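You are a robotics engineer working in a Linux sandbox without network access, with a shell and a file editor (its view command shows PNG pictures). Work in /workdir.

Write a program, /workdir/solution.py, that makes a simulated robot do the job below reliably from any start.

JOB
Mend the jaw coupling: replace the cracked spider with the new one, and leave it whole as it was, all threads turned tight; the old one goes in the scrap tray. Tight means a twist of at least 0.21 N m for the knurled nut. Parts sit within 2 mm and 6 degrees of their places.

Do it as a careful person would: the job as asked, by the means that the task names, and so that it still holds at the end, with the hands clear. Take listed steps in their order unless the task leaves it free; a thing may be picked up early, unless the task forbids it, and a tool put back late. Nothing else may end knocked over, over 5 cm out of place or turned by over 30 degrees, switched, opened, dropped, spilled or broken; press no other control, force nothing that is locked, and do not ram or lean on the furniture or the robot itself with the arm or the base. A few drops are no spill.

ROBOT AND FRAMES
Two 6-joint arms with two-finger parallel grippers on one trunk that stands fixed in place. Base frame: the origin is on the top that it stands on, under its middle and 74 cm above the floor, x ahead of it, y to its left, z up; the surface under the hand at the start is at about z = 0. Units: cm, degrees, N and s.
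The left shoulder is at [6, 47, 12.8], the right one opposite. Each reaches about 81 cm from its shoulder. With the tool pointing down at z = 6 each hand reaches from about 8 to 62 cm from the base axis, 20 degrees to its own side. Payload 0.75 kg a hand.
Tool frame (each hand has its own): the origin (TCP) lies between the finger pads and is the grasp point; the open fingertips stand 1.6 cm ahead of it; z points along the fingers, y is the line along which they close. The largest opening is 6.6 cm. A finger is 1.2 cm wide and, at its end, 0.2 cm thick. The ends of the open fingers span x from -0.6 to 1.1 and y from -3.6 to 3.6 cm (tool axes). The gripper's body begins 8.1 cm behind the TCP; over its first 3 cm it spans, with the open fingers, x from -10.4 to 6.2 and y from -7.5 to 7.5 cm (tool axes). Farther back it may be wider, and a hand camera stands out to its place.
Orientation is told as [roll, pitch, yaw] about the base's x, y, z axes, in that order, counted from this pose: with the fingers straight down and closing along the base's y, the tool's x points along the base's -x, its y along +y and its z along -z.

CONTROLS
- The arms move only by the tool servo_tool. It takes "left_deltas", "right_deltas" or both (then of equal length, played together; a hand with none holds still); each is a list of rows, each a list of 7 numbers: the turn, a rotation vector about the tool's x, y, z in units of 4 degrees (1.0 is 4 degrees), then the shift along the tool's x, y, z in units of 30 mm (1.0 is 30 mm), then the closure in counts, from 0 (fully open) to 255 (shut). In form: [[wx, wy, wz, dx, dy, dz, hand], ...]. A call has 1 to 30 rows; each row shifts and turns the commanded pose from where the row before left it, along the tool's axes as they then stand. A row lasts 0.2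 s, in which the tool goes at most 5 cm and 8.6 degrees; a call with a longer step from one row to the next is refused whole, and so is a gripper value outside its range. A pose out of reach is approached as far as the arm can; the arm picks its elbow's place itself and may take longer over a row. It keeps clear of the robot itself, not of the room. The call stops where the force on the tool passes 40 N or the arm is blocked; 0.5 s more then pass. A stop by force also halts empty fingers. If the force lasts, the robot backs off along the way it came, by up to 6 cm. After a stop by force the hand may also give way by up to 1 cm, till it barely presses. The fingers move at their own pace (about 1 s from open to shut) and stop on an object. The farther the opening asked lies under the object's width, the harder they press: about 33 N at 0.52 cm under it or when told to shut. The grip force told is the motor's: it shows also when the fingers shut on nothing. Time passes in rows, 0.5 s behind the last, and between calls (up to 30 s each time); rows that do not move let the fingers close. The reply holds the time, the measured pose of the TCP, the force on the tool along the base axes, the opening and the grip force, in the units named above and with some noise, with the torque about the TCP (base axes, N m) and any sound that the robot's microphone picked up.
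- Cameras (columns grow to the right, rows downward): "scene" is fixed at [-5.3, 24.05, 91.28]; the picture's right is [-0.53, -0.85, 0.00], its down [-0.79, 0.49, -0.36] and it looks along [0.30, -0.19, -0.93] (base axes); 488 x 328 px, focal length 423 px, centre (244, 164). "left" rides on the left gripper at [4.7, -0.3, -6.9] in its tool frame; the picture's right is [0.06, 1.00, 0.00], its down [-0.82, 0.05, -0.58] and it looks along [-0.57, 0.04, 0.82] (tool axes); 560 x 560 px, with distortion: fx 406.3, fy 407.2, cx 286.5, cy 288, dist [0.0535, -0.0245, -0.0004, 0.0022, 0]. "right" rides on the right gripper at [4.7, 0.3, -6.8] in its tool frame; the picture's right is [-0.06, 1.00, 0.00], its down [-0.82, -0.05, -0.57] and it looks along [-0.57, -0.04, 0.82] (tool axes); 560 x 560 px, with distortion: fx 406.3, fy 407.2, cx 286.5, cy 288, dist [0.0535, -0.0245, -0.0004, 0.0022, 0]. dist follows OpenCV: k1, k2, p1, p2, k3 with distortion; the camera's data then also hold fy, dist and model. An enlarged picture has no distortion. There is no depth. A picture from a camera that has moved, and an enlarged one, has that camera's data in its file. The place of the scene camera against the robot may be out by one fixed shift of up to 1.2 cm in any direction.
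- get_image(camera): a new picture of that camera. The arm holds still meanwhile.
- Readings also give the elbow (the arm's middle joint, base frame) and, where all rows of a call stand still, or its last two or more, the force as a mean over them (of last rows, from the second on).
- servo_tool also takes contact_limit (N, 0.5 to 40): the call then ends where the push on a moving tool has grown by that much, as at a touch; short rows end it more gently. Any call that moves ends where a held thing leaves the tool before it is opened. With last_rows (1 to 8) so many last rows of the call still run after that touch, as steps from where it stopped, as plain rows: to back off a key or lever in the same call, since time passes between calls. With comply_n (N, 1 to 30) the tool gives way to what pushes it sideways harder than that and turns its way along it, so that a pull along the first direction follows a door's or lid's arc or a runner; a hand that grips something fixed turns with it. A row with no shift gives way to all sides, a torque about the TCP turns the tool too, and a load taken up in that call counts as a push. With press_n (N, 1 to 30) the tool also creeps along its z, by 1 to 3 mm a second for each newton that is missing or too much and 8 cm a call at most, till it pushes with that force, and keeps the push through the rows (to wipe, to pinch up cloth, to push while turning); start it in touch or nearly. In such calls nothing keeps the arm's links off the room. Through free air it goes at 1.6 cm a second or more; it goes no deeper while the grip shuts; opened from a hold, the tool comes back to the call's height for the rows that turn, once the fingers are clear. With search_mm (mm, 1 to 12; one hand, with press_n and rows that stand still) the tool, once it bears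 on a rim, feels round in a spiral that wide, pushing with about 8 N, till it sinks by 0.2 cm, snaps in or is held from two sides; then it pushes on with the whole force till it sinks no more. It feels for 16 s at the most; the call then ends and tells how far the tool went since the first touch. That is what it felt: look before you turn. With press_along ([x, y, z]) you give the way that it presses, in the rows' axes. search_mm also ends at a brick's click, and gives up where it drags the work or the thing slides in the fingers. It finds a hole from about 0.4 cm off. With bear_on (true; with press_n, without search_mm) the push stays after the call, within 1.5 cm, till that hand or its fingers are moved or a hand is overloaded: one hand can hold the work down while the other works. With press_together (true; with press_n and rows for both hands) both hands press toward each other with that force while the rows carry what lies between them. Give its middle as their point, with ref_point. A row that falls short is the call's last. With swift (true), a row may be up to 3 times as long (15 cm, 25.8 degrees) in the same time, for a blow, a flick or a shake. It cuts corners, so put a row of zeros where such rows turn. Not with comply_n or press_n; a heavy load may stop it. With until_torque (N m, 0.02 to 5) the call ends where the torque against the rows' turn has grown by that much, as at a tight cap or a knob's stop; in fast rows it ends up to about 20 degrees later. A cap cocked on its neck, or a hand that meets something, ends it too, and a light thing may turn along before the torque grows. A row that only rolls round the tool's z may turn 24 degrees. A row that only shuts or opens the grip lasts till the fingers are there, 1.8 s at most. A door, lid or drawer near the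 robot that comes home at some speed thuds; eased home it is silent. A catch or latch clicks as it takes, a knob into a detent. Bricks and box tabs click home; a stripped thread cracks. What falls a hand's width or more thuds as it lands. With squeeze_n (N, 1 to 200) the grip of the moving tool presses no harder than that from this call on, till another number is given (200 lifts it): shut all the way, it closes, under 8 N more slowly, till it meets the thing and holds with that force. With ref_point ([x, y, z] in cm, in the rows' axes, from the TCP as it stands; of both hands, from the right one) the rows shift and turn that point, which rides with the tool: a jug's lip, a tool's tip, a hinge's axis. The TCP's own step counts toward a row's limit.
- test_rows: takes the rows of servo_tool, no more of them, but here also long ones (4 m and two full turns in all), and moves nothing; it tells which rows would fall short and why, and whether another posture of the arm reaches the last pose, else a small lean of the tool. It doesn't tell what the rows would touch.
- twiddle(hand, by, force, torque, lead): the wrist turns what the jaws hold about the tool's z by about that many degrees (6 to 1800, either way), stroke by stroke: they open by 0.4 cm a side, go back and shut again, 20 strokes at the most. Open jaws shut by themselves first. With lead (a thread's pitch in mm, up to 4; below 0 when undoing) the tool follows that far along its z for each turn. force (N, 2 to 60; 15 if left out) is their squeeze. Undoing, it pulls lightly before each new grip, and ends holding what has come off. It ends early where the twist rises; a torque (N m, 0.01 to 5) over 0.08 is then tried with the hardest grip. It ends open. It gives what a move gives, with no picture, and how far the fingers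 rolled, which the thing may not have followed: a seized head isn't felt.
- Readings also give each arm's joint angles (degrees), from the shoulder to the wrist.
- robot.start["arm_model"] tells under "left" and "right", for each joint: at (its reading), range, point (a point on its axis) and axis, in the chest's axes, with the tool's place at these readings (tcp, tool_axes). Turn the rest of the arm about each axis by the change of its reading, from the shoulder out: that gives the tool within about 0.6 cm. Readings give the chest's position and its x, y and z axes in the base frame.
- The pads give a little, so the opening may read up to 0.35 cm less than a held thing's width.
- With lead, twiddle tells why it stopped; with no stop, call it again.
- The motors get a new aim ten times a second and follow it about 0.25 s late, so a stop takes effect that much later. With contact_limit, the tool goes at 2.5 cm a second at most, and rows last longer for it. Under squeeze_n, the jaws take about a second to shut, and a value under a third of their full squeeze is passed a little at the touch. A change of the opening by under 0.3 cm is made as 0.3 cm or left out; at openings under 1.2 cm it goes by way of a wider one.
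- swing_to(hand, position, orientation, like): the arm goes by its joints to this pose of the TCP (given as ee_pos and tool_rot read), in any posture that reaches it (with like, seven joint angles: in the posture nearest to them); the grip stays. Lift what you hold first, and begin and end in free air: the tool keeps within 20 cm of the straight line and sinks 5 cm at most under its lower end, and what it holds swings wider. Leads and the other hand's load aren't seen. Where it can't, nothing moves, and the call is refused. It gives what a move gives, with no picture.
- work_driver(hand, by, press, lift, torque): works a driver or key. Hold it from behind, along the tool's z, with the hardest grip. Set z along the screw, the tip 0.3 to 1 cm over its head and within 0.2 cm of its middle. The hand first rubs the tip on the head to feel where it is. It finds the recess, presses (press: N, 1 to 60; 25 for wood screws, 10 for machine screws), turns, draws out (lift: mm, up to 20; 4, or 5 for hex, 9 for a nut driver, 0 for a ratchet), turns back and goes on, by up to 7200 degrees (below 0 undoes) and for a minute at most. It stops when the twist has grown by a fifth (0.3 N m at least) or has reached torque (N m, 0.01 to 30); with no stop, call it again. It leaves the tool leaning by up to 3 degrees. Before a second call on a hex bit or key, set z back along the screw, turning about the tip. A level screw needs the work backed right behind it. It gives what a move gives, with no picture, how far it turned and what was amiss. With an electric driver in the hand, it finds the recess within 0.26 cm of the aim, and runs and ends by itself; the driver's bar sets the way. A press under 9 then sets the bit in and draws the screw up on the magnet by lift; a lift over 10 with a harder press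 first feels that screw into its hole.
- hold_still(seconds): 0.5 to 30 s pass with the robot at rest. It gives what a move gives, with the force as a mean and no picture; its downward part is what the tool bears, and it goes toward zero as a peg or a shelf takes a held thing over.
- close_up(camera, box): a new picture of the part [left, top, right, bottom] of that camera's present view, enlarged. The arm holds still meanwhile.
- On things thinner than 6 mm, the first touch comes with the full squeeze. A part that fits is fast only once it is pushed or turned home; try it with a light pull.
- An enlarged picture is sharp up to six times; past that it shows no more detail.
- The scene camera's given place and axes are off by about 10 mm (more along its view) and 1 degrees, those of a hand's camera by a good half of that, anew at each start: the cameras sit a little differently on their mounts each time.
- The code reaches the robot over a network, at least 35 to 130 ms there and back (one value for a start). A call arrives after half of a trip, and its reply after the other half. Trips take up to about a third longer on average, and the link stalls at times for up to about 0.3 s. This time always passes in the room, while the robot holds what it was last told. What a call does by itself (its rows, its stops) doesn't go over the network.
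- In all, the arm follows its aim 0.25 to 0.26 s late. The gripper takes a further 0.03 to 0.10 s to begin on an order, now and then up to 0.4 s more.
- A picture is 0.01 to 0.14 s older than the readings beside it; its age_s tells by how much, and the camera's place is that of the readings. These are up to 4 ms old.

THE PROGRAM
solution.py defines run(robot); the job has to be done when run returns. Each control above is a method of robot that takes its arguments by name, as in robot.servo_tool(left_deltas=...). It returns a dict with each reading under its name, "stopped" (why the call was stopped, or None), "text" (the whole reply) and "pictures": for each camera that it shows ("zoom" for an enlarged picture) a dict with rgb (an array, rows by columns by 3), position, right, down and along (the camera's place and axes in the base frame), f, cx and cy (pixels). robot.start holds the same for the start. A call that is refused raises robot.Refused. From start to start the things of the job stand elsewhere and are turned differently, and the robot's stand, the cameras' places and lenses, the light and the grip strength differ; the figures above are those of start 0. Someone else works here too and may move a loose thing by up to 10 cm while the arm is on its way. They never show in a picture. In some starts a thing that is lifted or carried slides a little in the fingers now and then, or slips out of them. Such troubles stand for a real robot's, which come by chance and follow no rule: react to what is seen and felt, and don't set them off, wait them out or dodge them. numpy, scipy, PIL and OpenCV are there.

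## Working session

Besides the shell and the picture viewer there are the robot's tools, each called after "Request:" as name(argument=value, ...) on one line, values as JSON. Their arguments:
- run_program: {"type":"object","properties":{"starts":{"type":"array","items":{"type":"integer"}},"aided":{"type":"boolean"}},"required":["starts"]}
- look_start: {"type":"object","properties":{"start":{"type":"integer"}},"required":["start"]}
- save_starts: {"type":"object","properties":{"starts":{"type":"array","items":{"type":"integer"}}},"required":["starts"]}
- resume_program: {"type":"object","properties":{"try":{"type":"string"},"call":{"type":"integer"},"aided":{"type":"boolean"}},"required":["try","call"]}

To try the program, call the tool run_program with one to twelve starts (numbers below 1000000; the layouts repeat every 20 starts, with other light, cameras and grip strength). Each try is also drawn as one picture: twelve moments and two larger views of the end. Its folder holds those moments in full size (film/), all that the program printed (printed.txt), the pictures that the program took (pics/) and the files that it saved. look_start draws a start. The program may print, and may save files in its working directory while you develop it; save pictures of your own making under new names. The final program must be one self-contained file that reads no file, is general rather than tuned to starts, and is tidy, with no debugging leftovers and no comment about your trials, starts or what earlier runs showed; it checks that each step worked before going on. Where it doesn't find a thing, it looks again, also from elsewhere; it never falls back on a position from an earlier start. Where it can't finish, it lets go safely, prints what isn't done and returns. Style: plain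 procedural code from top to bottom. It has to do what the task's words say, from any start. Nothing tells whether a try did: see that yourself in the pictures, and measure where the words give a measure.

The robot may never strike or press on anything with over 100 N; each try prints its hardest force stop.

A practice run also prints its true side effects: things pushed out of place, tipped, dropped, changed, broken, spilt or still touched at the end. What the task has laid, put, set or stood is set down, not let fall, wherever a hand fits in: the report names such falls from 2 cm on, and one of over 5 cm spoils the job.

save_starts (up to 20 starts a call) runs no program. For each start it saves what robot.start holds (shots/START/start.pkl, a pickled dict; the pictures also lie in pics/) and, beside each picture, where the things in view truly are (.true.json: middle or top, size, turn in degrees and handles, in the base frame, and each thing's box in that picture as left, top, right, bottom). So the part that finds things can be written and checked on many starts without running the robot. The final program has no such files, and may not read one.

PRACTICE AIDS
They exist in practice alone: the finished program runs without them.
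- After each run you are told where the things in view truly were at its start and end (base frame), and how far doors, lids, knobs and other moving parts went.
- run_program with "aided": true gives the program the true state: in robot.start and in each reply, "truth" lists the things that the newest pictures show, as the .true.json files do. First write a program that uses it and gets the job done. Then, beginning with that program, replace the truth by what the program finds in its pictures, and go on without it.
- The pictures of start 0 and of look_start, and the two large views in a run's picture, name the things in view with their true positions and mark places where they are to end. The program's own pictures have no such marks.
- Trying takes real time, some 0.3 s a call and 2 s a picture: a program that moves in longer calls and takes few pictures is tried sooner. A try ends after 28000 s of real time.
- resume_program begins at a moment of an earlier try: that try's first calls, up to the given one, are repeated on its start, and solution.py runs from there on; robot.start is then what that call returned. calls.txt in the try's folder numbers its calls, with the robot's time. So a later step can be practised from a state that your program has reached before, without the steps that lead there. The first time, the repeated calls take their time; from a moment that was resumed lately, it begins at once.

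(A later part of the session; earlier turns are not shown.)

Request:
run_program(starts=[107,108,109,110,111,112,113,114,115,116,117,118])

```text
start 107: the program ran to its end; ended at 780 s after 631 calls; force stops 0; side effects: none; picture: runs/037_start107/film.png
truly, at the start (base frame, cm): new spider middle [26.0, -16.6, 0.8], turned -153.0 degrees; upper coupling hub middle [34.0, -5.0, 9.4], turned -90.0 degrees; knurled nut middle [34.0, -5.0, 11.7], turned -90.0 degrees; cracked spider middle [34.0, -5.0, 8.2], turned -90.0 degrees; scrap top [24.4, 17.9, 0.4], turned -74.0 degrees; scrap tray middle [24.4, 17.9, 1.5], turned -74.0 degrees; leaflet middle [59.5, -7.9, 13.3], turned -81.0 degrees
truly, at the end (base frame, cm): new spider middle [33.9, -5.1, 8.2], turned -150.0 degrees; upper coupling hub middle [34.0, -5.0, 9.4], turned -90.0 degrees; knurled nut middle [34.0, -5.0, 11.7], turned 136.0 degrees; cracked spider middle [24.4, 17.6, 1.2], turned 81.0 degrees; scrap top [24.6, 17.3, 0.4], turned -74.0 degrees; scrap tray middle [24.6, 17.3, 1.5], turned -74.0 degrees
The coupling is mended. The nut took a twist of 0.35 N m.

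start 108: the program ran to its end; ended at 819 s after 648 calls; force stops 0; side effects: none; picture: runs/037_start108/film.png
truly, at the start (base frame, cm): new spider middle [34.7, -14.5, 0.8], turned -58.0 degrees; upper coupling hub middle [34.0, 0.0, 9.4], turned -90.0 degrees; knurled nut middle [34.0, 0.0, 11.7], turned -90.0 degrees; cracked spider middle [34.0, 0.0, 8.2], turned -90.0 degrees; scrap top [35.4, 27.8, 0.4], turned -88.0 degrees; scrap tray middle [35.4, 27.8, 1.5], turned -88.0 degrees; leaflet middle [62.5, 11.2, 13.3], turned -87.0 degrees
truly, at the end (base frame, cm): new spider middle [34.0, 0.0, 8.2], turned -89.0 degrees; upper coupling hub middle [34.0, 0.1, 9.4], turned -91.0 degrees; knurled nut middle [34.0, 0.0, 11.7], turned 155.0 degrees; cracked spider middle [34.9, 28.1, 1.2], turned -61.0 degrees; scrap top [35.3, 27.6, 0.4], turned -88.0 degrees; scrap tray middle [35.3, 27.6, 1.5], turned -88.0 degrees
Trying again: the new spider slipped out of the fingers.
Trying again: the upper hub slipped out of the fingers.
The coupling is mended. The nut took a twist of 0.36 N m.

start 109: the program ran to its end; ended at 720 s after 563 calls; force stops 0; side effects: none; picture: runs/037_start109/film.png
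truly, at the start (base frame, cm): new spider middle [18.2, -28.1, 0.8], turned 122.0 degrees; upper coupling hub middle [24.0, -5.0, 9.4], turned -90.0 degrees; knurled nut middle [24.0, -5.0, 11.7], turned -90.0 degrees; scrap top [19.0, 18.8, 0.4], turned -98.0 degrees; leaflet middle [48.1, -16.1, 13.3], turned -96.0 degrees
truly, at the end (base frame, cm): upper coupling hub middle [24.0, -5.0, 9.4], turned -90.0 degrees; knurled nut middle [24.0, -5.0, 11.7], turned 166.0 degrees; cracked spider middle [20.3, 18.0, 1.2], turned -30.0 degrees; scrap top [18.9, 18.3, 0.4], turned -98.0 degrees; scrap tray middle [18.9, 18.3, 1.5], turned -98.0 degrees; leaflet middle [48.1, -16.1, 13.3], turned -96.0 degrees
The coupling is mended. The nut took a twist of 0.41 N m.

start 110: the program ran to its end; ended at 771 s after 652 calls; force stops 0; side effects: none; picture: runs/037_start110/film.png
truly, at the start (base frame, cm): new spider middle [17.0, -14.8, 0.8], turned 110.0 degrees; upper coupling hub middle [24.0, 5.0, 9.4], turned -90.0 degrees; knurled nut middle [24.0, 5.0, 11.7], turned -90.0 degrees; scrap top [21.7, 22.9, 0.4], turned -86.0 degrees; leaflet middle [48.2, 6.7, 13.3], turned -101.0 degrees; scrap tray middle [21.7, 22.9, 1.5], turned -86.0 degrees
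truly, at the end (base frame, cm): upper coupling hub middle [24.0, 5.0, 9.4], turned -91.0 degrees; knurled nut middle [24.0, 5.0, 11.7], turned 104.0 degrees; cracked spider middle [21.4, 23.8, 1.2], turned -2.0 degrees; scrap top [21.6, 22.6, 0.4], turned -86.0 degrees; scrap tray middle [21.6, 22.6, 1.5], turned -86.0 degrees
The coupling is mended. The nut took a twist of 0.35 N m.

start 111: the program ran to its end; ended at 725 s after 560 calls; force stops 0; side effects: none; picture: runs/037_start111/film.png
truly, at the start (base frame, cm): new spider middle [23.1, -21.0, 0.8], turned 109.0 degrees; upper coupling hub middle [34.0, -10.0, 9.4], turned -90.0 degrees; knurled nut middle [34.0, -10.0, 11.7], turned -90.0 degrees; cracked spider middle [34.0, -10.0, 8.2], turned -90.0 degrees; scrap top [23.6, 5.3, 0.4], turned -86.0 degrees; leaflet middle [60.0, -20.1, 13.3], turned -84.0 degrees; scrap tray middle [23.6, 5.3, 1.5], turned -86.0 degrees
truly, at the end (base frame, cm): upper coupling hub middle [34.0, -10.0, 9.4], turned -90.0 degrees; knurled nut middle [34.0, -10.0, 11.7], turned 120.0 degrees; cracked spider middle [23.6, 4.7, 1.2], turned -88.0 degrees; scrap top [23.6, 5.3, 0.4], turned -86.0 degrees; leaflet middle [60.0, -20.1, 13.3], turned -84.0 degrees; scrap tray middle [23.6, 5.3, 1.5], turned -86.0 degrees
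Trying again: the nut is no longer where it was.
The coupling is mended. The nut took a twist of 0.41 N m.

start 112: the program ran to its end; ended at 710 s after 590 calls; force stops 0; side effects: none; picture: runs/037_start112/film.png
truly, at the start (base frame, cm): new spider middle [39.6, -23.2, 0.8], turned -87.0 degrees; upper coupling hub middle [29.0, -5.0, 9.4], turned -90.0 degrees; knurled nut middle [29.0, -5.0, 11.7], turned -90.0 degrees; cracked spider middle [29.0, -5.0, 8.2], turned -90.0 degrees; scrap top [28.2, 21.2, 0.4], turned -117.0 degrees; leaflet middle [51.3, 4.8, 13.3], turned -89.0 degrees; scrap tray middle [28.2, 21.2, 1.5], turned -117.0 degrees
truly, at the end (base frame, cm): new spider middle [29.0, -5.1, 8.2], turned -90.0 degrees; upper coupling hub middle [29.0, -5.0, 9.4], turned -91.0 degrees; knurled nut middle [29.0, -5.0, 11.7], turned 155.0 degrees; cracked spider middle [27.1, 22.4, 1.2], turned -30.0 degrees; scrap top [27.9, 21.2, 0.4], turned -118.0 degrees; scrap tray middle [27.9, 21.2, 1.5], turned -118.0 degrees
The coupling is mended. The nut took a twist of 0.45 N m.

start 113: the program ran to its end; ended at 1065 s after 903 calls; force stops 0; side effects: none; picture: runs/037_start113/film.png
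truly, at the start (base frame, cm): new spider middle [37.6, -21.3, 0.8], turned -178.0 degrees; upper coupling hub middle [29.0, -10.0, 9.4], turned -90.0 degrees; knurled nut middle [29.0, -10.0, 11.7], turned -90.0 degrees; cracked spider middle [29.0, -10.0, 8.2], turned -90.0 degrees; scrap top [31.8, 11.8, 0.4], turned -76.0 degrees; scrap tray middle [31.8, 11.8, 1.5], turned -76.0 degrees; leaflet middle [55.0, -6.7, 13.3], turned -96.0 degrees
truly, at the end (base frame, cm): new spider middle [28.9, -10.0, 8.2], turned -28.0 degrees; upper coupling hub middle [29.0, -10.0, 9.4], turned -89.0 degrees; knurled nut middle [29.0, -10.0, 11.7], turned 8.0 degrees; cracked spider middle [32.0, 12.1, 1.2], turned 6.0 degrees; scrap top [31.8, 11.9, 0.4], turned -76.0 degrees; scrap tray middle [31.8, 11.9, 1.5], turned -76.0 degrees
Trying again: the nut does not come off.
Trying again: the nut slipped out of the fingers.
Trying again: the upper hub slipped out of the fingers.
Trying again: the nut slipped out of the fingers.
The coupling is mended. The nut took a twist of 0.45 N m.

start 114: the program ran to its end; ended at 764 s after 678 calls; force stops 0; side effects: none; picture: runs/037_start114/film.png
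truly, at the start (base frame, cm): new spider middle [34.0, -18.9, 0.8], turned -19.0 degrees; upper coupling hub middle [29.0, 0.0, 9.4], turned -90.0 degrees; knurled nut middle [29.0, 0.0, 11.7], turned -90.0 degrees; cracked spider middle [29.0, 0.0, 8.2], turned -90.0 degrees; scrap top [33.9, 21.1, 0.4], turned -112.0 degrees; leaflet middle [52.8, -13.6, 13.3], turned -82.0 degrees; scrap tray middle [33.9, 21.1, 1.5], turned -112.0 degrees
truly, at the end (base frame, cm): new spider middle [29.0, -0.1, 8.2], turned -89.0 degrees; upper coupling hub middle [29.0, 0.0, 9.4], turned -89.0 degrees; knurled nut middle [29.0, 0.0, 11.7], turned 125.0 degrees; cracked spider middle [33.6, 20.3, 1.2], turned -48.0 degrees; scrap top [34.0, 21.2, 0.4], turned -112.0 degrees; scrap tray middle [34.0, 21.2, 1.5], turned -112.0 degrees; leaflet middle [52.8, -13.6, 13.3], turned -82.0 degrees
Trying again: the nut slipped out of the fingers.
The coupling is mended. The nut took a twist of 0.36 N m.

start 115: the program ran to its end; ended at 789 s after 628 calls; force stops 0; side effects: none; picture: runs/037_start115/film.png
truly, at the start (base frame, cm): new spider middle [33.3, -20.7, 0.8], turned 167.0 degrees; upper coupling hub middle [34.0, -5.0, 9.4], turned -90.0 degrees; knurled nut middle [34.0, -5.0, 11.7], turned -90.0 degrees; cracked spider middle [34.0, -5.0, 8.2], turned -90.0 degrees; scrap top [27.3, 22.7, 0.4], turned -89.0 degrees; scrap tray middle [27.3, 22.7, 1.5], turned -89.0 degrees; leaflet middle [64.6, 0.4, 13.3], turned -98.0 degrees
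truly, at the end (base frame, cm): new spider middle [33.9, -5.1, 8.2], turned -150.0 degrees; upper coupling hub middle [34.0, -5.0, 9.4], turned -89.0 degrees; knurled nut middle [34.0, -5.0, 11.7], turned 133.0 degrees; cracked spider middle [26.4, 24.1, 1.2], turned 57.0 degrees; scrap top [27.1, 23.3, 0.4], turned -89.0 degrees; scrap tray middle [27.1, 23.3, 1.5], turned -89.0 degrees
The coupling is mended. The nut took a twist of 0.35 N m.

start 116: the program ran to its end; ended at 713 s after 584 calls; force stops 0; side effects: none; picture: runs/037_start116/film.png
truly, at the start (base frame, cm): new spider middle [20.0, -16.0, 0.8], turned 148.0 degrees; upper coupling hub middle [29.0, -5.0, 9.4], turned -90.0 degrees; knurled nut middle [29.0, -5.0, 11.7], turned -90.0 degrees; cracked spider middle [29.0, -5.0, 8.2], turned -90.0 degrees; scrap top [14.4, 16.5, 0.4], turned -66.0 degrees; scrap tray middle [14.4, 16.5, 1.5], turned -66.0 degrees; leaflet middle [57.0, -1.5, 13.3], turned -84.0 degrees
truly, at the end (base frame, cm): new spider middle [29.0, -5.1, 8.2], turned 90.0 degrees; upper coupling hub middle [29.0, -5.0, 9.4], turned -91.0 degrees; knurled nut middle [29.0, -5.0, 11.7], turned 177.0 degrees; cracked spider middle [13.7, 16.6, 1.2], turned -147.0 degrees; scrap top [14.2, 16.8, 0.4], turned -66.0 degrees; scrap tray middle [14.2, 16.8, 1.5], turned -66.0 degrees
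The coupling is mended. The nut took a twist of 0.33 N m.

start 117: the program ran to its end; ended at 721 s after 591 calls; force stops 0; side effects: none; picture: runs/037_start117/film.png
truly, at the start (base frame, cm): new spider middle [18.0, -16.2, 0.8], turned -77.0 degrees; upper coupling hub middle [29.0, 0.0, 9.4], turned -90.0 degrees; knurled nut middle [29.0, 0.0, 11.7], turned -90.0 degrees; cracked spider middle [29.0, 0.0, 8.2], turned -90.0 degrees; scrap top [18.8, 15.6, 0.4], turned -69.0 degrees; scrap tray middle [18.8, 15.6, 1.5], turned -69.0 degrees; leaflet middle [52.6, 0.0, 13.3], turned -106.0 degrees
truly, at the end (base frame, cm): new spider middle [29.0, 0.0, 8.2], turned -89.0 degrees; upper coupling hub middle [29.0, 0.0, 9.4], turned -88.0 degrees; knurled nut middle [29.0, 0.0, 11.7], turned 134.0 degrees; cracked spider middle [18.8, 16.1, 1.2], turned -135.0 degrees; scrap top [18.5, 15.9, 0.4], turned -69.0 degrees; scrap tray middle [18.5, 15.9, 1.5], turned -69.0 degrees
The coupling is mended. The nut took a twist of 0.33 N m.

start 118: the program ran to its end; ended at 724 s after 594 calls; force stops 0; side effects: none; picture: runs/037_start118/film.png
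truly, at the start (base frame, cm): new spider middle [34.1, -17.7, 0.8], turned -138.0 degrees; upper coupling hub middle [34.0, 0.0, 9.4], turned -90.0 degrees; knurled nut middle [34.0, 0.0, 11.7], turned -90.0 degrees; cracked spider middle [34.0, 0.0, 8.2], turned -90.0 degrees; scrap top [21.4, 17.7, 0.4], turned -81.0 degrees; scrap tray middle [21.4, 17.7, 1.5], turned -81.0 degrees; leaflet middle [58.9, -2.0, 13.3], turned -91.0 degrees
truly, at the end (base frame, cm): new spider middle [34.0, -0.1, 8.2], turned -150.0 degrees; upper coupling hub middle [34.0, 0.0, 9.4], turned -90.0 degrees; knurled nut middle [34.0, 0.0, 11.7], turned 139.0 degrees; cracked spider middle [20.4, 18.5, 1.2], turned -81.0 degrees; scrap top [21.4, 18.1, 0.4], turned -81.0 degrees; scrap tray middle [21.4, 18.1, 1.5], turned -81.0 degrees
The coupling is mended. The nut took a twist of 0.38 N m.
```

View /workdir/runs/037_start109/film.png

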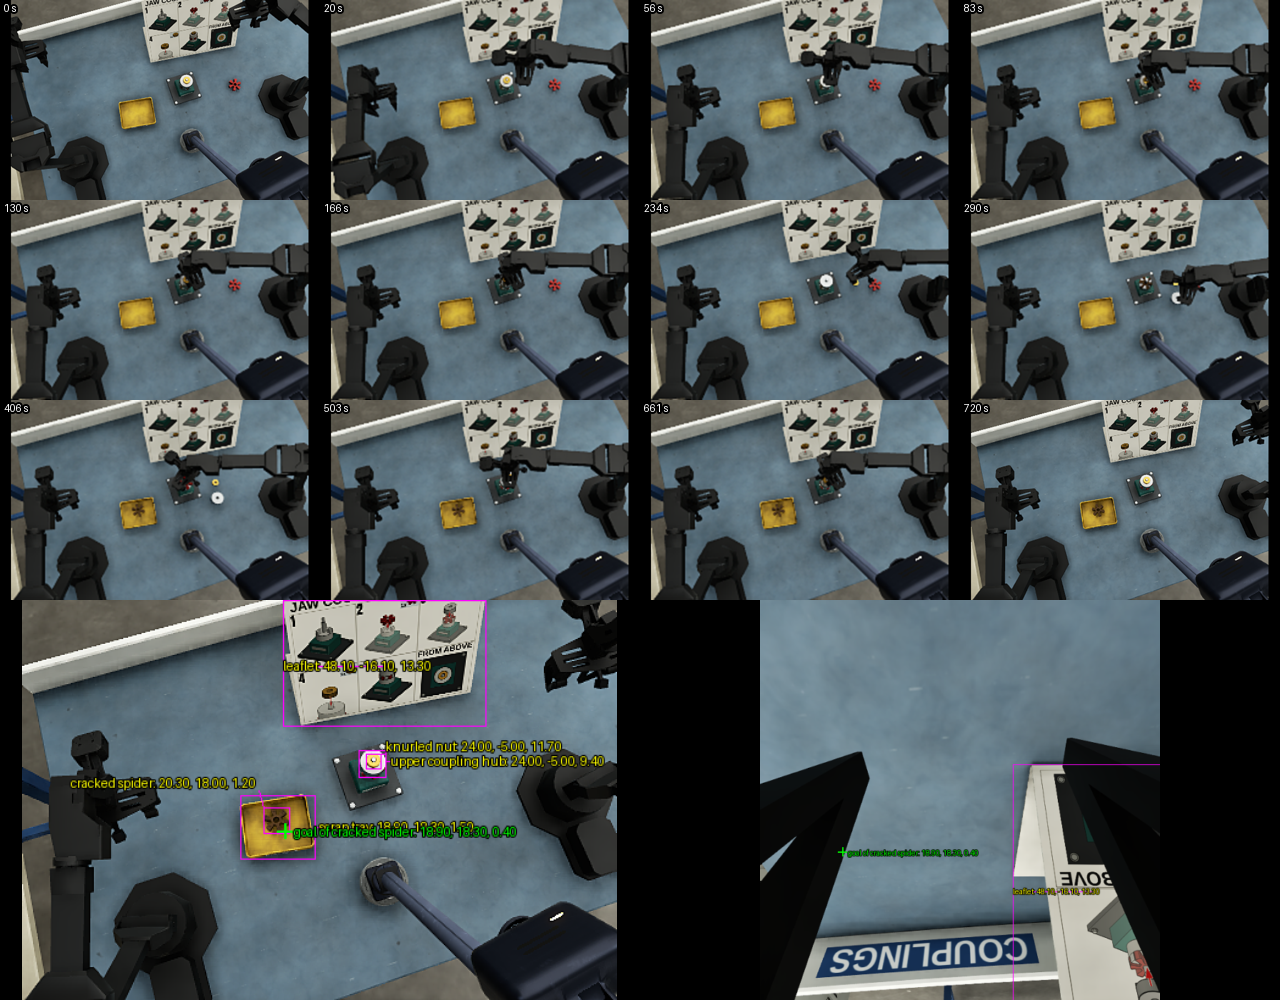

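View /workdir/runs/037_start113/film.png

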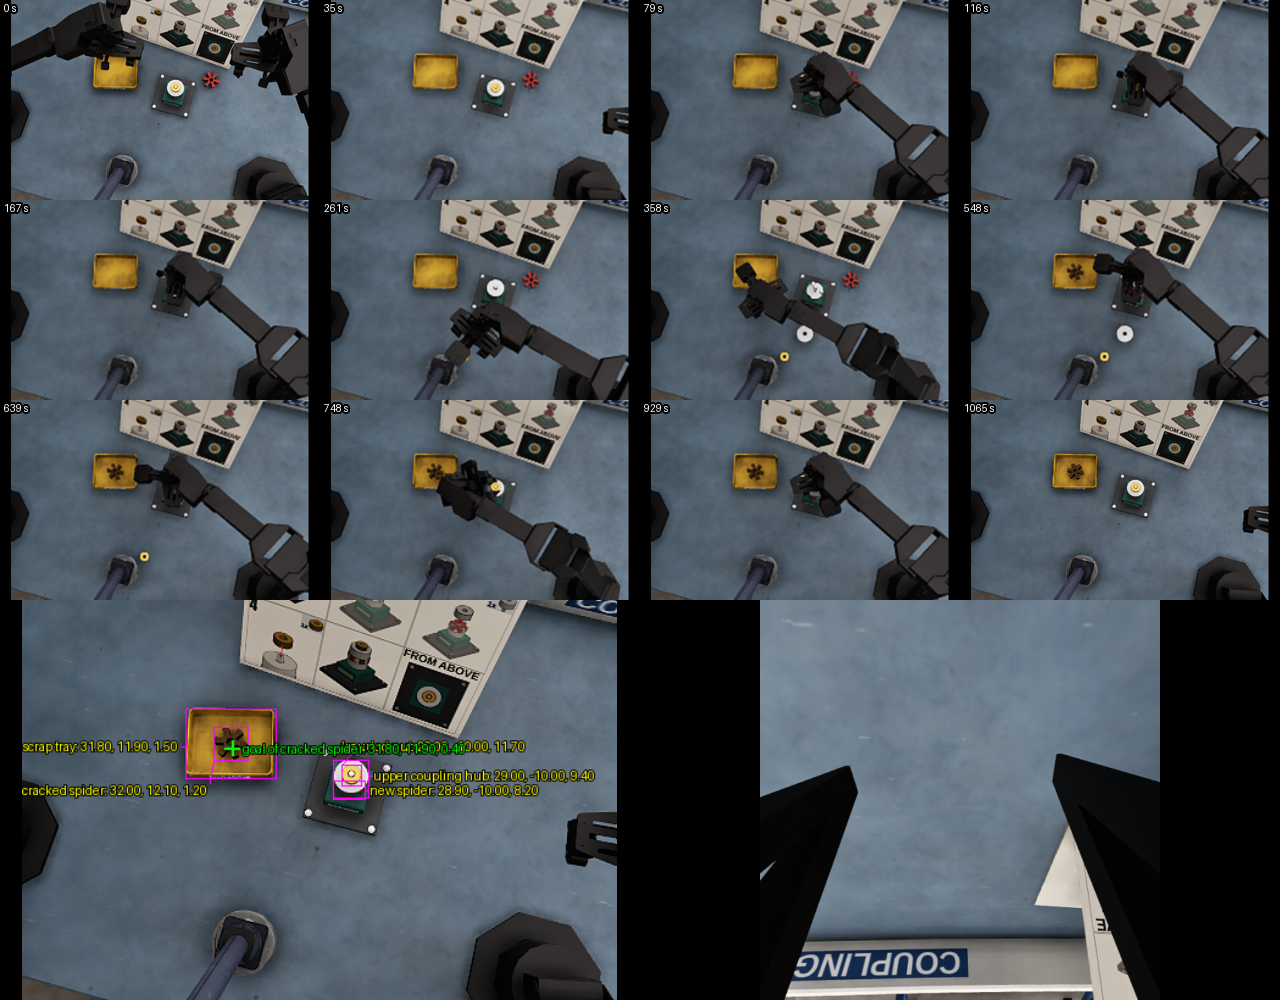

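```bash
cd /workdir; cp solution.py dev/solution_run037.py; rm -rf dev/src_run037; cp -r src dev/src_run037; ls runs/037_start113 runs/037_start113/film; ls runs/037_start113/pics | wc -l; head -5 runs/037_start113/calls.txt; cat dev/mont.py
```

```text
runs/037_start113:
calls.txt
film
film.png
pics
printed.txt
solution.py

runs/037_start113/film:
00_0s.png
01_35s.png
02_79s.png
03_116s.png
04_167s.png
05_261s.png
06_358s.png
07_548s.png
08_639s.png
09_748s.png
10_929s.png
11_1065s.png
266
1 2.5 s servo_tool
2 3.8 s servo_tool
3 5.2 s servo_tool
4 5.3 s get_image
5 6.7 s servo_tool
import sys
from PIL import Image, ImageDraw
def mont(fs,out='/workdir/pics/t.png',cols=3,size=None):
    ims=[Image.open(f).convert('RGB') for f in fs]
    if size: ims=[im.resize((size,int(size*im.size[1]/im.size[0])),Image.LANCZOS) for im in ims]
    w=max(i.size[0] for i in ims);h=max(i.size[1] for i in ims)
    cols=min(cols,len(ims))
    W=Image.new('RGB',(w*cols,h*((len(ims)+cols-1)//cols)))
    for k,(im,f) in enumerate(zip(ims,fs)):
        W.paste(im,((k%cols)*w,(k//cols)*h));ImageDraw.Draw(W).text(((k%cols)*w+3,(k//cols)*h+3),f.split('/')[-1],fill=(255,0,255))
    W.save(out)
if __name__=='__main__':
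    cols=int(sys.argv[1]);size=int(sys.argv[2]) or None
    mont(sys.argv[3:],cols=cols,size=size)
```

```bash
cd /workdir/runs/037_start113; awk '$2>150 && $2<300' calls.txt | grep -v servo_tool | tr '\n' ';'; echo; ls pics | grep png | tr '\n' ' '
```

```text
104 162.8 s get_image;117 180.6 s get_image;119 182.2 s get_image;123 184.8 s get_image;140 201.6 s get_image;143 208.1 s get_image;159 229.6 s get_image;161 231.2 s get_image;170 238.5 s get_image;177 249.5 s hold_still;180 252.7 s get_image;183 257.2 s get_image;189 265.2 s get_image;191 266.3 s get_image;198 271.8 s get_image;209 283.9 s hold_still;213 288.5 s get_image;216 291.4 s get_image;223 296.6 s get_image;
000_left.png 000_right.png 000_scene.png 005_right.png 007_right.png 012_left.png 014_left.png 015_scene.png 018_right.png 025_left.png 029_scene.png 032_right.png 035_right.png 040_left.png 042_left.png 047_right.png 052_right.png 070_right.png 082_right.png 094_right.png 105_right.png 116_right.png 127_right.png 142_right.png 144_right.png 148_right.png 167_right.png 171_right.png 188_right.png 190_right.png 200_right.png 211_right.png 214_right.png 221_right.png 223_right.png 230_right.png 246_right.png 250_right.png 257_right.png 272_right.png 293_right.png 299_right.png 302_right.png 308_right.png 324_right.png 347_left.png 348_left.png 353_left.png 364_left.png 368_left.png 373_left.png 380_left.png 384_left.png 407_left.png 408_left.png 415_right.png 417_right.png 420_right.png 427_right.png 435_right.png 460_right.png 463_right.png 467_right.png 475_right.png 480_right.png 485_right.png 490_right.png 497_right.png 511_right.png 516_right.png 518_right.png 524_right.png 530_right.png 539_right.png 543_right.png 548_right.png 551_right.png 557_right.png 561_right.png 565_right.png 571_right.png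 577_right.png 579_right.png 581_right.png 587_right.png 591_right.png 595_right.png 602_right.png 606_right.png 608_right.png 610_right.png 620_right.png 633_right.png 636_right.png 638_right.png 642_right.png 650_right.png 674_right.png 677_right.png 682_right.png 689_right.png 693_right.png 695_right.png 700_right.png 709_right.png 712_right.png 715_right.png 739_right.png 742_right.png 744_right.png 756_right.png 764_right.png 786_right.png 789_right.png 795_right.png 800_right.png 807_right.png 815_right.png 818_right.png 823_right.png 835_right.png 838_right.png 852_right.png 864_right.png 875_right.png 887_right.png 895_right.png 906_right.png 918_right.png 934_right.png 951_right.png 956_left.png 957_left.png 
```

```bash
cd /workdir/runs/037_start113; grep -n get_image calls.txt | head -45 | tr '\n' ';'; cd pics; python /workdir/dev/mont.py 4 320 142_right.png 144_right.png 148_right.png 167_right.png 171_right.png 188_right.png 190_right.png 200_right.png 211_right.png 214_right.png 221_right.png 223_right.png
```

```text
4:4 5.3 s get_image;6:6 6.8 s get_image;10:10 13.5 s get_image;12:12 15.1 s get_image;13:13 15.2 s get_image;16:16 19.8 s get_image;21:21 29.9 s get_image;24:24 35.2 s get_image;27:27 39.2 s get_image;29:29 41.4 s get_image;33:33 48.0 s get_image;35:35 50.2 s get_image;39:39 57.5 s get_image;43:43 64.1 s get_image;57:57 84.3 s get_image;67:67 100.5 s get_image;76:76 115.9 s get_image;86:86 132.4 s get_image;95:95 147.5 s get_image;104:104 162.8 s get_image;117:117 180.6 s get_image;119:119 182.2 s get_image;123:123 184.8 s get_image;140:140 201.6 s get_image;143:143 208.1 s get_image;159:159 229.6 s get_image;161:161 231.2 s get_image;170:170 238.5 s get_image;180:180 252.7 s get_image;183:183 257.2 s get_image;189:189 265.2 s get_image;191:191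 266.3 s get_image;198:198 271.8 s get_image;213:213 288.5 s get_image;216:216 291.4 s get_image;223:223 296.6 s get_image;237:237 311.8 s get_image;257:257 329.2 s get_image;263:263 335.8 s get_image;266:266 338.0 s get_image;271:271 342.0 s get_image;286:286 358.0 s get_image;308:308 387.4 s get_image;309:309 387.7 s get_image;314:314 392.9 s get_image;
```

View /workdir/pics/t.png

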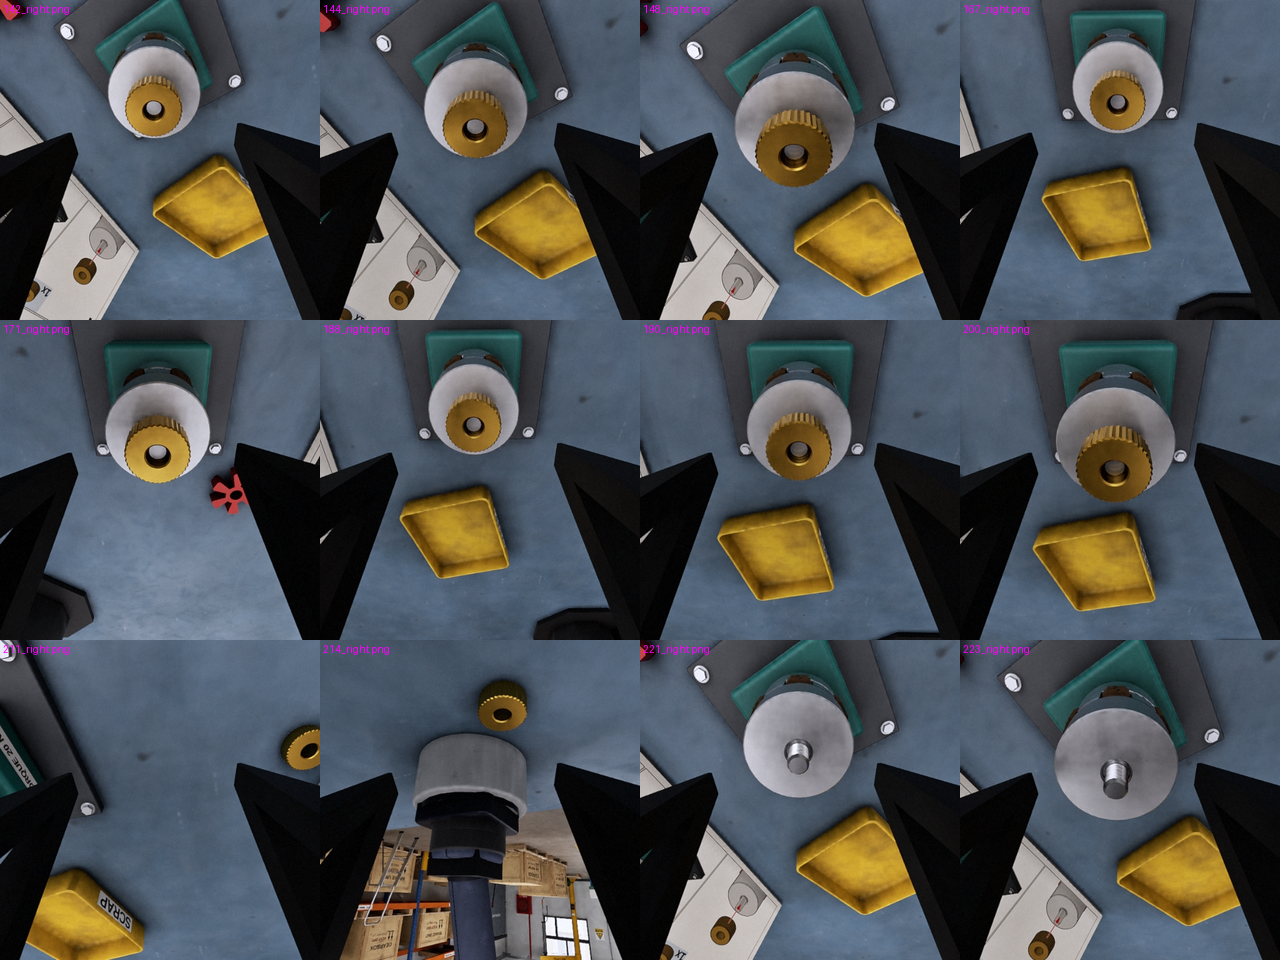

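```bash
cd /workdir/runs; fs=""; for s in 109 110 111; do l=$(ls 037_start$s/pics/*.png | grep -v scene | sort -t/ -k3 -n | tail -16 | awk 'NR==1||NR==4||NR==14||NR==16'); fs="$fs $l"; done; python /workdir/dev/mont.py 4 320 $fs
```

```text
(no output)
```

View /workdir/pics/t.png

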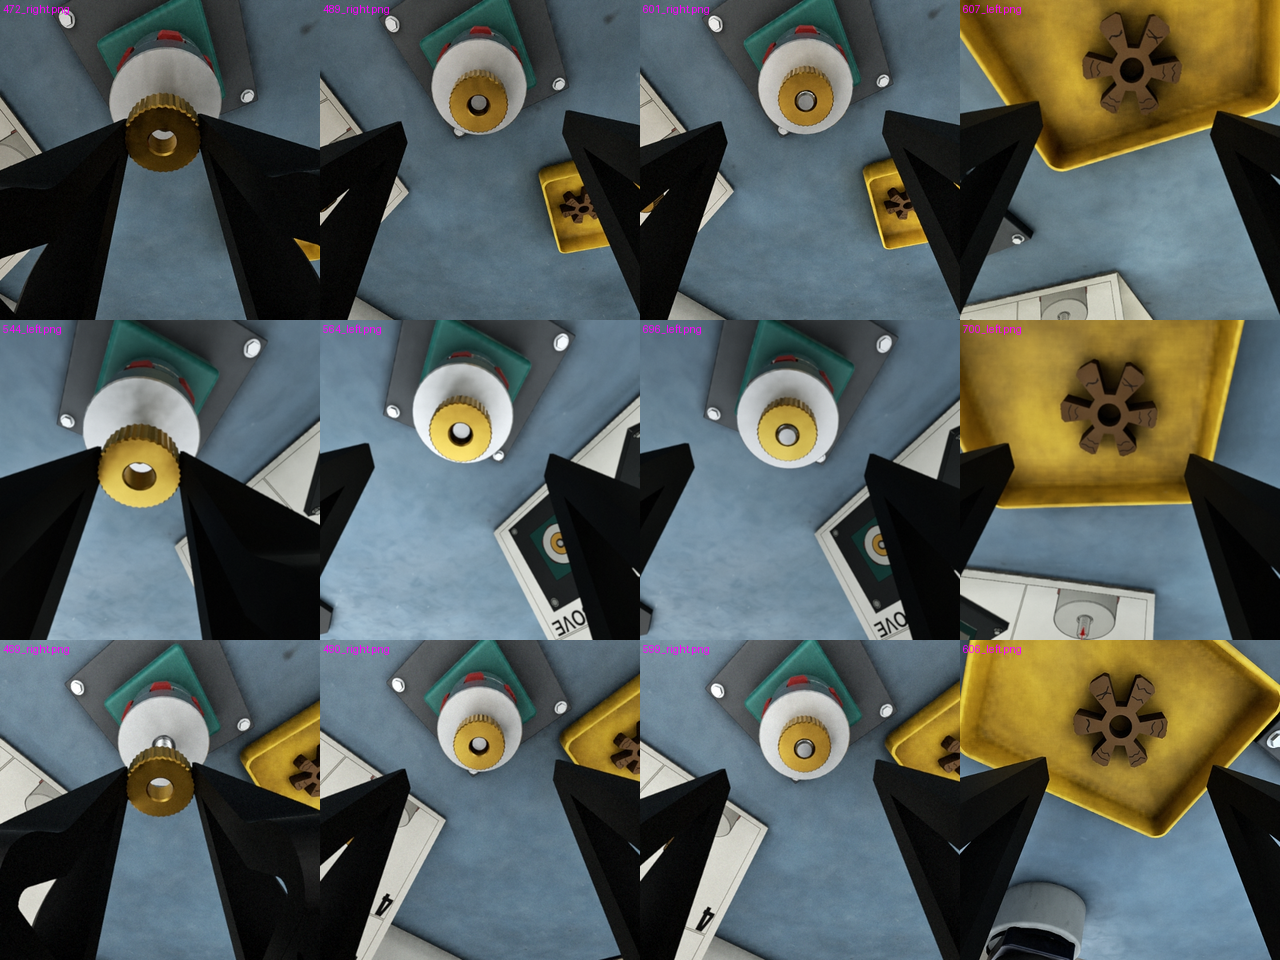

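Request:
run_program(starts=[119,120,121,122,123,124,125,126,127,128,129,130])

```text
start 119: the program ran to its end; ended at 696 s after 584 calls; force stops 0; side effects: none; picture: runs/038_start119/film.png
truly, at the start (base frame, cm): new spider middle [29.4, -22.2, 0.8], turned -67.0 degrees; upper coupling hub middle [29.0, 5.0, 9.4], turned -90.0 degrees; knurled nut middle [29.0, 5.0, 11.7], turned -90.0 degrees; cracked spider middle [29.0, 5.0, 8.2], turned -90.0 degrees; scrap top [24.7, 26.6, 0.4], turned -93.0 degrees; scrap tray middle [24.7, 26.6, 1.5], turned -93.0 degrees; leaflet middle [51.7, 11.0, 13.3], turned -102.0 degrees
truly, at the end (base frame, cm): new spider middle [29.1, 5.0, 8.2], turned -91.0 degrees; upper coupling hub middle [29.0, 5.0, 9.4], turned -90.0 degrees; knurled nut middle [29.0, 5.0, 11.7], turned 139.0 degrees; cracked spider middle [24.4, 26.7, 1.2], turned -1.0 degrees; scrap top [24.7, 26.3, 0.4], turned -93.0 degrees; scrap tray middle [24.7, 26.3, 1.5], turned -93.0 degrees
The coupling is mended. The nut took a twist of 0.34 N m.

start 120: the program ran to its end; ended at 699 s after 593 calls; force stops 0; side effects: none; picture: runs/038_start120/film.png
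truly, at the start (base frame, cm): new spider middle [21.5, -6.6, 0.8], turned 156.0 degrees; upper coupling hub middle [29.0, 5.0, 9.4], turned -90.0 degrees; knurled nut middle [29.0, 5.0, 11.7], turned -90.0 degrees; cracked spider middle [29.0, 5.0, 8.2], turned -90.0 degrees; scrap top [25.7, 23.2, 0.4], turned -53.0 degrees; scrap tray middle [25.7, 23.2, 1.5], turned -53.0 degrees; leaflet middle [53.0, 9.4, 13.3], turned -103.0 degrees
truly, at the end (base frame, cm): new spider middle [28.9, 5.0, 8.2], turned -151.0 degrees; upper coupling hub middle [29.0, 5.0, 9.4], turned -92.0 degrees; knurled nut middle [29.0, 5.0, 11.7], turned 152.0 degrees; cracked spider middle [24.7, 23.8, 1.2], turned -28.0 degrees; scrap top [25.5, 23.6, 0.4], turned -53.0 degrees; scrap tray middle [25.5, 23.6, 1.5], turned -53.0 degrees
The coupling is mended. The nut took a twist of 0.44 N m.

start 121: the program ran to its end; ended at 739 s after 619 calls; force stops 0; side effects: none; picture: runs/038_start121/film.png
truly, at the start (base frame, cm): new spider middle [19.8, -20.6, 0.8], turned 111.0 degrees; upper coupling hub middle [34.0, -5.0, 9.4], turned -90.0 degrees; knurled nut middle [34.0, -5.0, 11.7], turned -90.0 degrees; cracked spider middle [34.0, -5.0, 8.2], turned -90.0 degrees; scrap top [30.7, 17.1, 0.4], turned -59.0 degrees; scrap tray middle [30.7, 17.1, 1.5], turned -59.0 degrees; leaflet middle [57.0, -5.9, 13.3], turned -108.0 degrees
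truly, at the end (base frame, cm): new spider middle [33.9, -5.1, 8.2], turned 90.0 degrees; upper coupling hub middle [34.0, -5.0, 9.4], turned -89.0 degrees; knurled nut middle [34.0, -5.0, 11.7], turned 151.0 degrees; cracked spider middle [30.8, 17.3, 1.2], turned 90.0 degrees; scrap top [30.4, 17.5, 0.4], turned -59.0 degrees; scrap tray middle [30.4, 17.5, 1.5], turned -59.0 degrees
The coupling is mended. The nut took a twist of 0.37 N m.

start 122: the program ran to its end; ended at 783 s after 649 calls; force stops 0; side effects: none; picture: runs/038_start122/film.png
truly, at the start (base frame, cm): new spider middle [25.8, -16.7, 0.8], turned -57.0 degrees; upper coupling hub middle [34.0, -5.0, 9.4], turned -90.0 degrees; knurled nut middle [34.0, -5.0, 11.7], turned -90.0 degrees; cracked spider middle [34.0, -5.0, 8.2], turned -90.0 degrees; scrap top [41.2, 16.7, 0.4], turned -94.0 degrees; scrap tray middle [41.2, 16.7, 1.5], turned -94.0 degrees; leaflet middle [59.6, -16.1, 13.3], turned -104.0 degrees
truly, at the end (base frame, cm): new spider middle [34.0, -5.1, 8.2], turned -150.0 degrees; upper coupling hub middle [34.0, -5.0, 9.4], turned -90.0 degrees; knurled nut middle [34.0, -5.0, 11.7], turned 150.0 degrees; cracked spider middle [40.9, 17.4, 1.2], turned 62.0 degrees; scrap top [41.2, 17.1, 0.4], turned -94.0 degrees; scrap tray middle [41.2, 17.1, 1.5], turned -94.0 degrees
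The coupling is mended. The nut took a twist of 0.42 N m.

start 123: the program ran to its end; ended at 754 s after 626 calls; force stops 0; side effects: none; picture: runs/038_start123/film.png
truly, at the start (base frame, cm): new spider middle [20.4, -11.6, 0.8], turned 135.0 degrees; upper coupling hub middle [29.0, 0.0, 9.4], turned -90.0 degrees; knurled nut middle [29.0, 0.0, 11.7], turned -90.0 degrees; cracked spider middle [29.0, 0.0, 8.2], turned -90.0 degrees; scrap top [29.2, 16.4, 0.4], turned -92.0 degrees; scrap tray middle [29.2, 16.4, 1.5], turned -92.0 degrees; leaflet middle [53.9, 5.5, 13.3], turned -100.0 degrees
truly, at the end (base frame, cm): new spider middle [29.0, -0.1, 8.2], turned 92.0 degrees; upper coupling hub middle [29.0, 0.0, 9.4], turned -87.0 degrees; knurled nut middle [29.0, 0.0, 11.7], turned 135.0 degrees; cracked spider middle [29.0, 16.8, 1.2], turned -28.0 degrees; scrap top [29.3, 16.4, 0.4], turned -92.0 degrees; scrap tray middle [29.3, 16.4, 1.5], turned -92.0 degrees
The coupling is mended. The nut took a twist of 0.41 N m.

start 124: the program ran to its end; ended at 945 s after 783 calls; force stops 0; side effects: none; picture: runs/038_start124/film.png
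truly, at the start (base frame, cm): new spider middle [22.8, -13.6, 0.8], turned 95.0 degrees; upper coupling hub middle [19.0, 0.0, 9.4], turned -90.0 degrees; knurled nut middle [19.0, 0.0, 11.7], turned -90.0 degrees; cracked spider middle [19.0, 0.0, 8.2], turned -90.0 degrees; scrap top [23.3, 24.4, 0.4], turned -62.0 degrees; leaflet middle [47.6, -3.9, 13.3], turned -82.0 degrees; scrap tray middle [23.3, 24.4, 1.5], turned -62.0 degrees
truly, at the end (base frame, cm): 
Trying again: the nut slipped out of the fingers.
Trying again: the cracked spider slipped out of the fingers.
Trying again: the upper hub is no longer where it was.
Trying again: the nut slipped out of the fingers.
The coupling is mended. The nut took a twist of 0.36 N m.

start 125: the program ran to its end; ended at 763 s after 651 calls; force stops 0; side effects: none; picture: runs/038_start125/film.png
truly, at the start (base frame, cm): new spider middle [46.4, -29.9, 0.8], turned -101.0 degrees; upper coupling hub middle [34.0, -5.0, 9.4], turned -90.0 degrees; knurled nut middle [34.0, -5.0, 11.7], turned -90.0 degrees; cracked spider middle [34.0, -5.0, 8.2], turned -90.0 degrees; scrap top [25.8, 18.9, 0.4], turned -107.0 degrees; scrap tray middle [25.8, 18.9, 1.5], turned -107.0 degrees; leaflet middle [57.9, 4.9, 13.3], turned -71.0 degrees
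truly, at the end (base frame, cm): new spider middle [34.0, -5.1, 8.2], turned -90.0 degrees; upper coupling hub middle [34.0, -5.0, 9.4], turned -89.0 degrees; knurled nut middle [34.0, -5.0, 11.7], turned 151.0 degrees; cracked spider middle [25.4, 19.9, 1.2], turned 40.0 degrees; scrap top [25.8, 19.4, 0.4], turned -107.0 degrees; scrap tray middle [25.8, 19.4, 1.5], turned -107.0 degrees
The coupling is mended. The nut took a twist of 0.45 N m.

start 126: the program ran to its end; ended at 852 s after 684 calls; force stops 0; side effects: none; picture: runs/038_start126/film.png
truly, at the start (base frame, cm): new spider middle [15.5, -22.0, 0.8], turned 64.0 degrees; upper coupling hub middle [29.0, -10.0, 9.4], turned -90.0 degrees; knurled nut middle [29.0, -10.0, 11.7], turned -90.0 degrees; cracked spider middle [29.0, -10.0, 8.2], turned -90.0 degrees; scrap top [27.8, 8.1, 0.4], turned -68.0 degrees; leaflet middle [55.4, -2.2, 13.3], turned -105.0 degrees; scrap tray middle [27.8, 8.1, 1.5], turned -68.0 degrees
truly, at the end (base frame, cm): new spider middle [29.0, -10.1, 8.2], turned 30.0 degrees; upper coupling hub middle [29.0, -10.0, 9.4], turned -90.0 degrees; knurled nut middle [29.0, -10.0, 11.7], turned 153.0 degrees; cracked spider middle [27.7, 8.6, 1.2], turned -75.0 degrees; scrap top [27.8, 7.9, 0.4], turned -67.0 degrees; scrap tray middle [27.8, 7.9, 1.5], turned -67.0 degrees
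The coupling is mended. The nut took a twist of 0.32 N m.

start 127: the program ran to its end; ended at 827 s after 686 calls; force stops 0; side effects: none; picture: runs/038_start127/film.png
truly, at the start (base frame, cm): new spider middle [26.0, -16.6, 0.8], turned -153.0 degrees; upper coupling hub middle [34.0, -5.0, 9.4], turned -90.0 degrees; knurled nut middle [34.0, -5.0, 11.7], turned -90.0 degrees; cracked spider middle [34.0, -5.0, 8.2], turned -90.0 degrees; scrap top [24.4, 17.9, 0.4], turned -74.0 degrees; scrap tray middle [24.4, 17.9, 1.5], turned -74.0 degrees; leaflet middle [59.5, -7.9, 13.3], turned -81.0 degrees
truly, at the end (base frame, cm): new spider middle [34.0, -5.1, 8.2], turned 150.0 degrees; upper coupling hub middle [34.0, -5.0, 9.4], turned -90.0 degrees; knurled nut middle [34.0, -5.0, 11.7], turned 118.0 degrees; cracked spider middle [24.1, 19.0, 1.2], turned 6.0 degrees; scrap top [24.5, 17.5, 0.4], turned -74.0 degrees; scrap tray middle [24.5, 17.5, 1.5], turned -74.0 degrees
Trying again: the nut does not come off.
Trying again: the cracked spider slipped out of the fingers.
Trying again: the new spider slipped out of the fingers.
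The coupling is mended. The nut took a twist of 0.53 N m.

start 128: the program ran to its end; ended at 746 s after 590 calls; force stops 0; side effects: none; picture: runs/038_start128/film.png
truly, at the start (base frame, cm): new spider middle [34.7, -14.5, 0.8], turned -58.0 degrees; upper coupling hub middle [34.0, 0.0, 9.4], turned -90.0 degrees; knurled nut middle [34.0, 0.0, 11.7], turned -90.0 degrees; cracked spider middle [34.0, 0.0, 8.2], turned -90.0 degrees; scrap top [35.4, 27.8, 0.4], turned -88.0 degrees; scrap tray middle [35.4, 27.8, 1.5], turned -88.0 degrees; leaflet middle [62.5, 11.2, 13.3], turned -87.0 degrees
truly, at the end (base frame, cm): upper coupling hub middle [34.0, 0.0, 9.4], turned -90.0 degrees; knurled nut middle [34.0, 0.0, 11.7], turned 142.0 degrees; cracked spider middle [35.0, 28.1, 1.2], turned -62.0 degrees; scrap top [35.3, 27.5, 0.4], turned -88.0 degrees; scrap tray middle [35.3, 27.5, 1.5], turned -88.0 degrees
The coupling is mended. The nut took a twist of 0.33 N m.

start 129: the program ran to its end; ended at 722 s after 596 calls; force stops 0; side effects: none; picture: runs/038_start129/film.png
truly, at the start (base frame, cm): new spider middle [18.2, -28.1, 0.8], turned 122.0 degrees; upper coupling hub middle [24.0, -5.0, 9.4], turned -90.0 degrees; knurled nut middle [24.0, -5.0, 11.7], turned -90.0 degrees; cracked spider middle [24.0, -5.0, 8.2], turned -90.0 degrees; scrap top [19.0, 18.8, 0.4], turned -98.0 degrees; leaflet middle [48.1, -16.1, 13.3], turned -96.0 degrees; scrap tray middle [19.0, 18.8, 1.5], turned -98.0 degrees
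truly, at the end (base frame, cm): new spider middle [24.0, -5.1, 8.2], turned 90.0 degrees; upper coupling hub middle [24.0, -5.0, 9.4], turned -90.0 degrees; knurled nut middle [24.0, -5.0, 11.7], turned 86.0 degrees; cracked spider middle [19.1, 20.0, 1.2], turned -31.0 degrees; scrap top [18.7, 18.8, 0.4], turned -98.0 degrees; scrap tray middle [18.7, 18.8, 1.5], turned -98.0 degrees; leaflet middle [48.1, -16.1, 13.3], turned -96.0 degrees
Trying again: the nut is no longer where it was.
The coupling is mended. The nut took a twist of 0.35 N m.

start 130: the program ran to its end; ended at 335 s after 261 calls; force stops 1, the hardest at 57 N; side effects: wc hub on the floor; picture: runs/038_start130/film.png
truly, at the start (base frame, cm): new spider middle [17.0, -14.8, 0.8], turned 110.0 degrees; upper coupling hub middle [24.0, 5.0, 9.4], turned -90.0 degrees; knurled nut middle [24.0, 5.0, 11.7], turned -90.0 degrees; cracked spider middle [24.0, 5.0, 8.2], turned -90.0 degrees; scrap top [21.7, 22.9, 0.4], turned -86.0 degrees; scrap tray middle [21.7, 22.9, 1.5], turned -86.0 degrees; leaflet middle [48.2, 6.7, 13.3], turned -101.0 degrees
truly, at the end (base frame, cm): new spider middle [17.0, -14.8, 0.8], turned 110.0 degrees; knurled nut middle [31.4, 34.0, 0.6], turned -116.0 degrees; cracked spider middle [24.0, 5.0, 8.2], turned -90.0 degrees; scrap top [21.7, 22.9, 0.4], turned -86.0 degrees; scrap tray middle [21.7, 22.9, 1.5], turned -86.0 degrees
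Trying again: the upper hub slipped out of the fingers.
Stopped: the upper hub is nowhere to be seen. Not done: take off the upper hub; put the cracked spider in the scrap tray; put in the new spider; put back the upper hub; put back the nut and turn it tight; make sure that the cracked spider lies in the tray; draw the hands clear.
```

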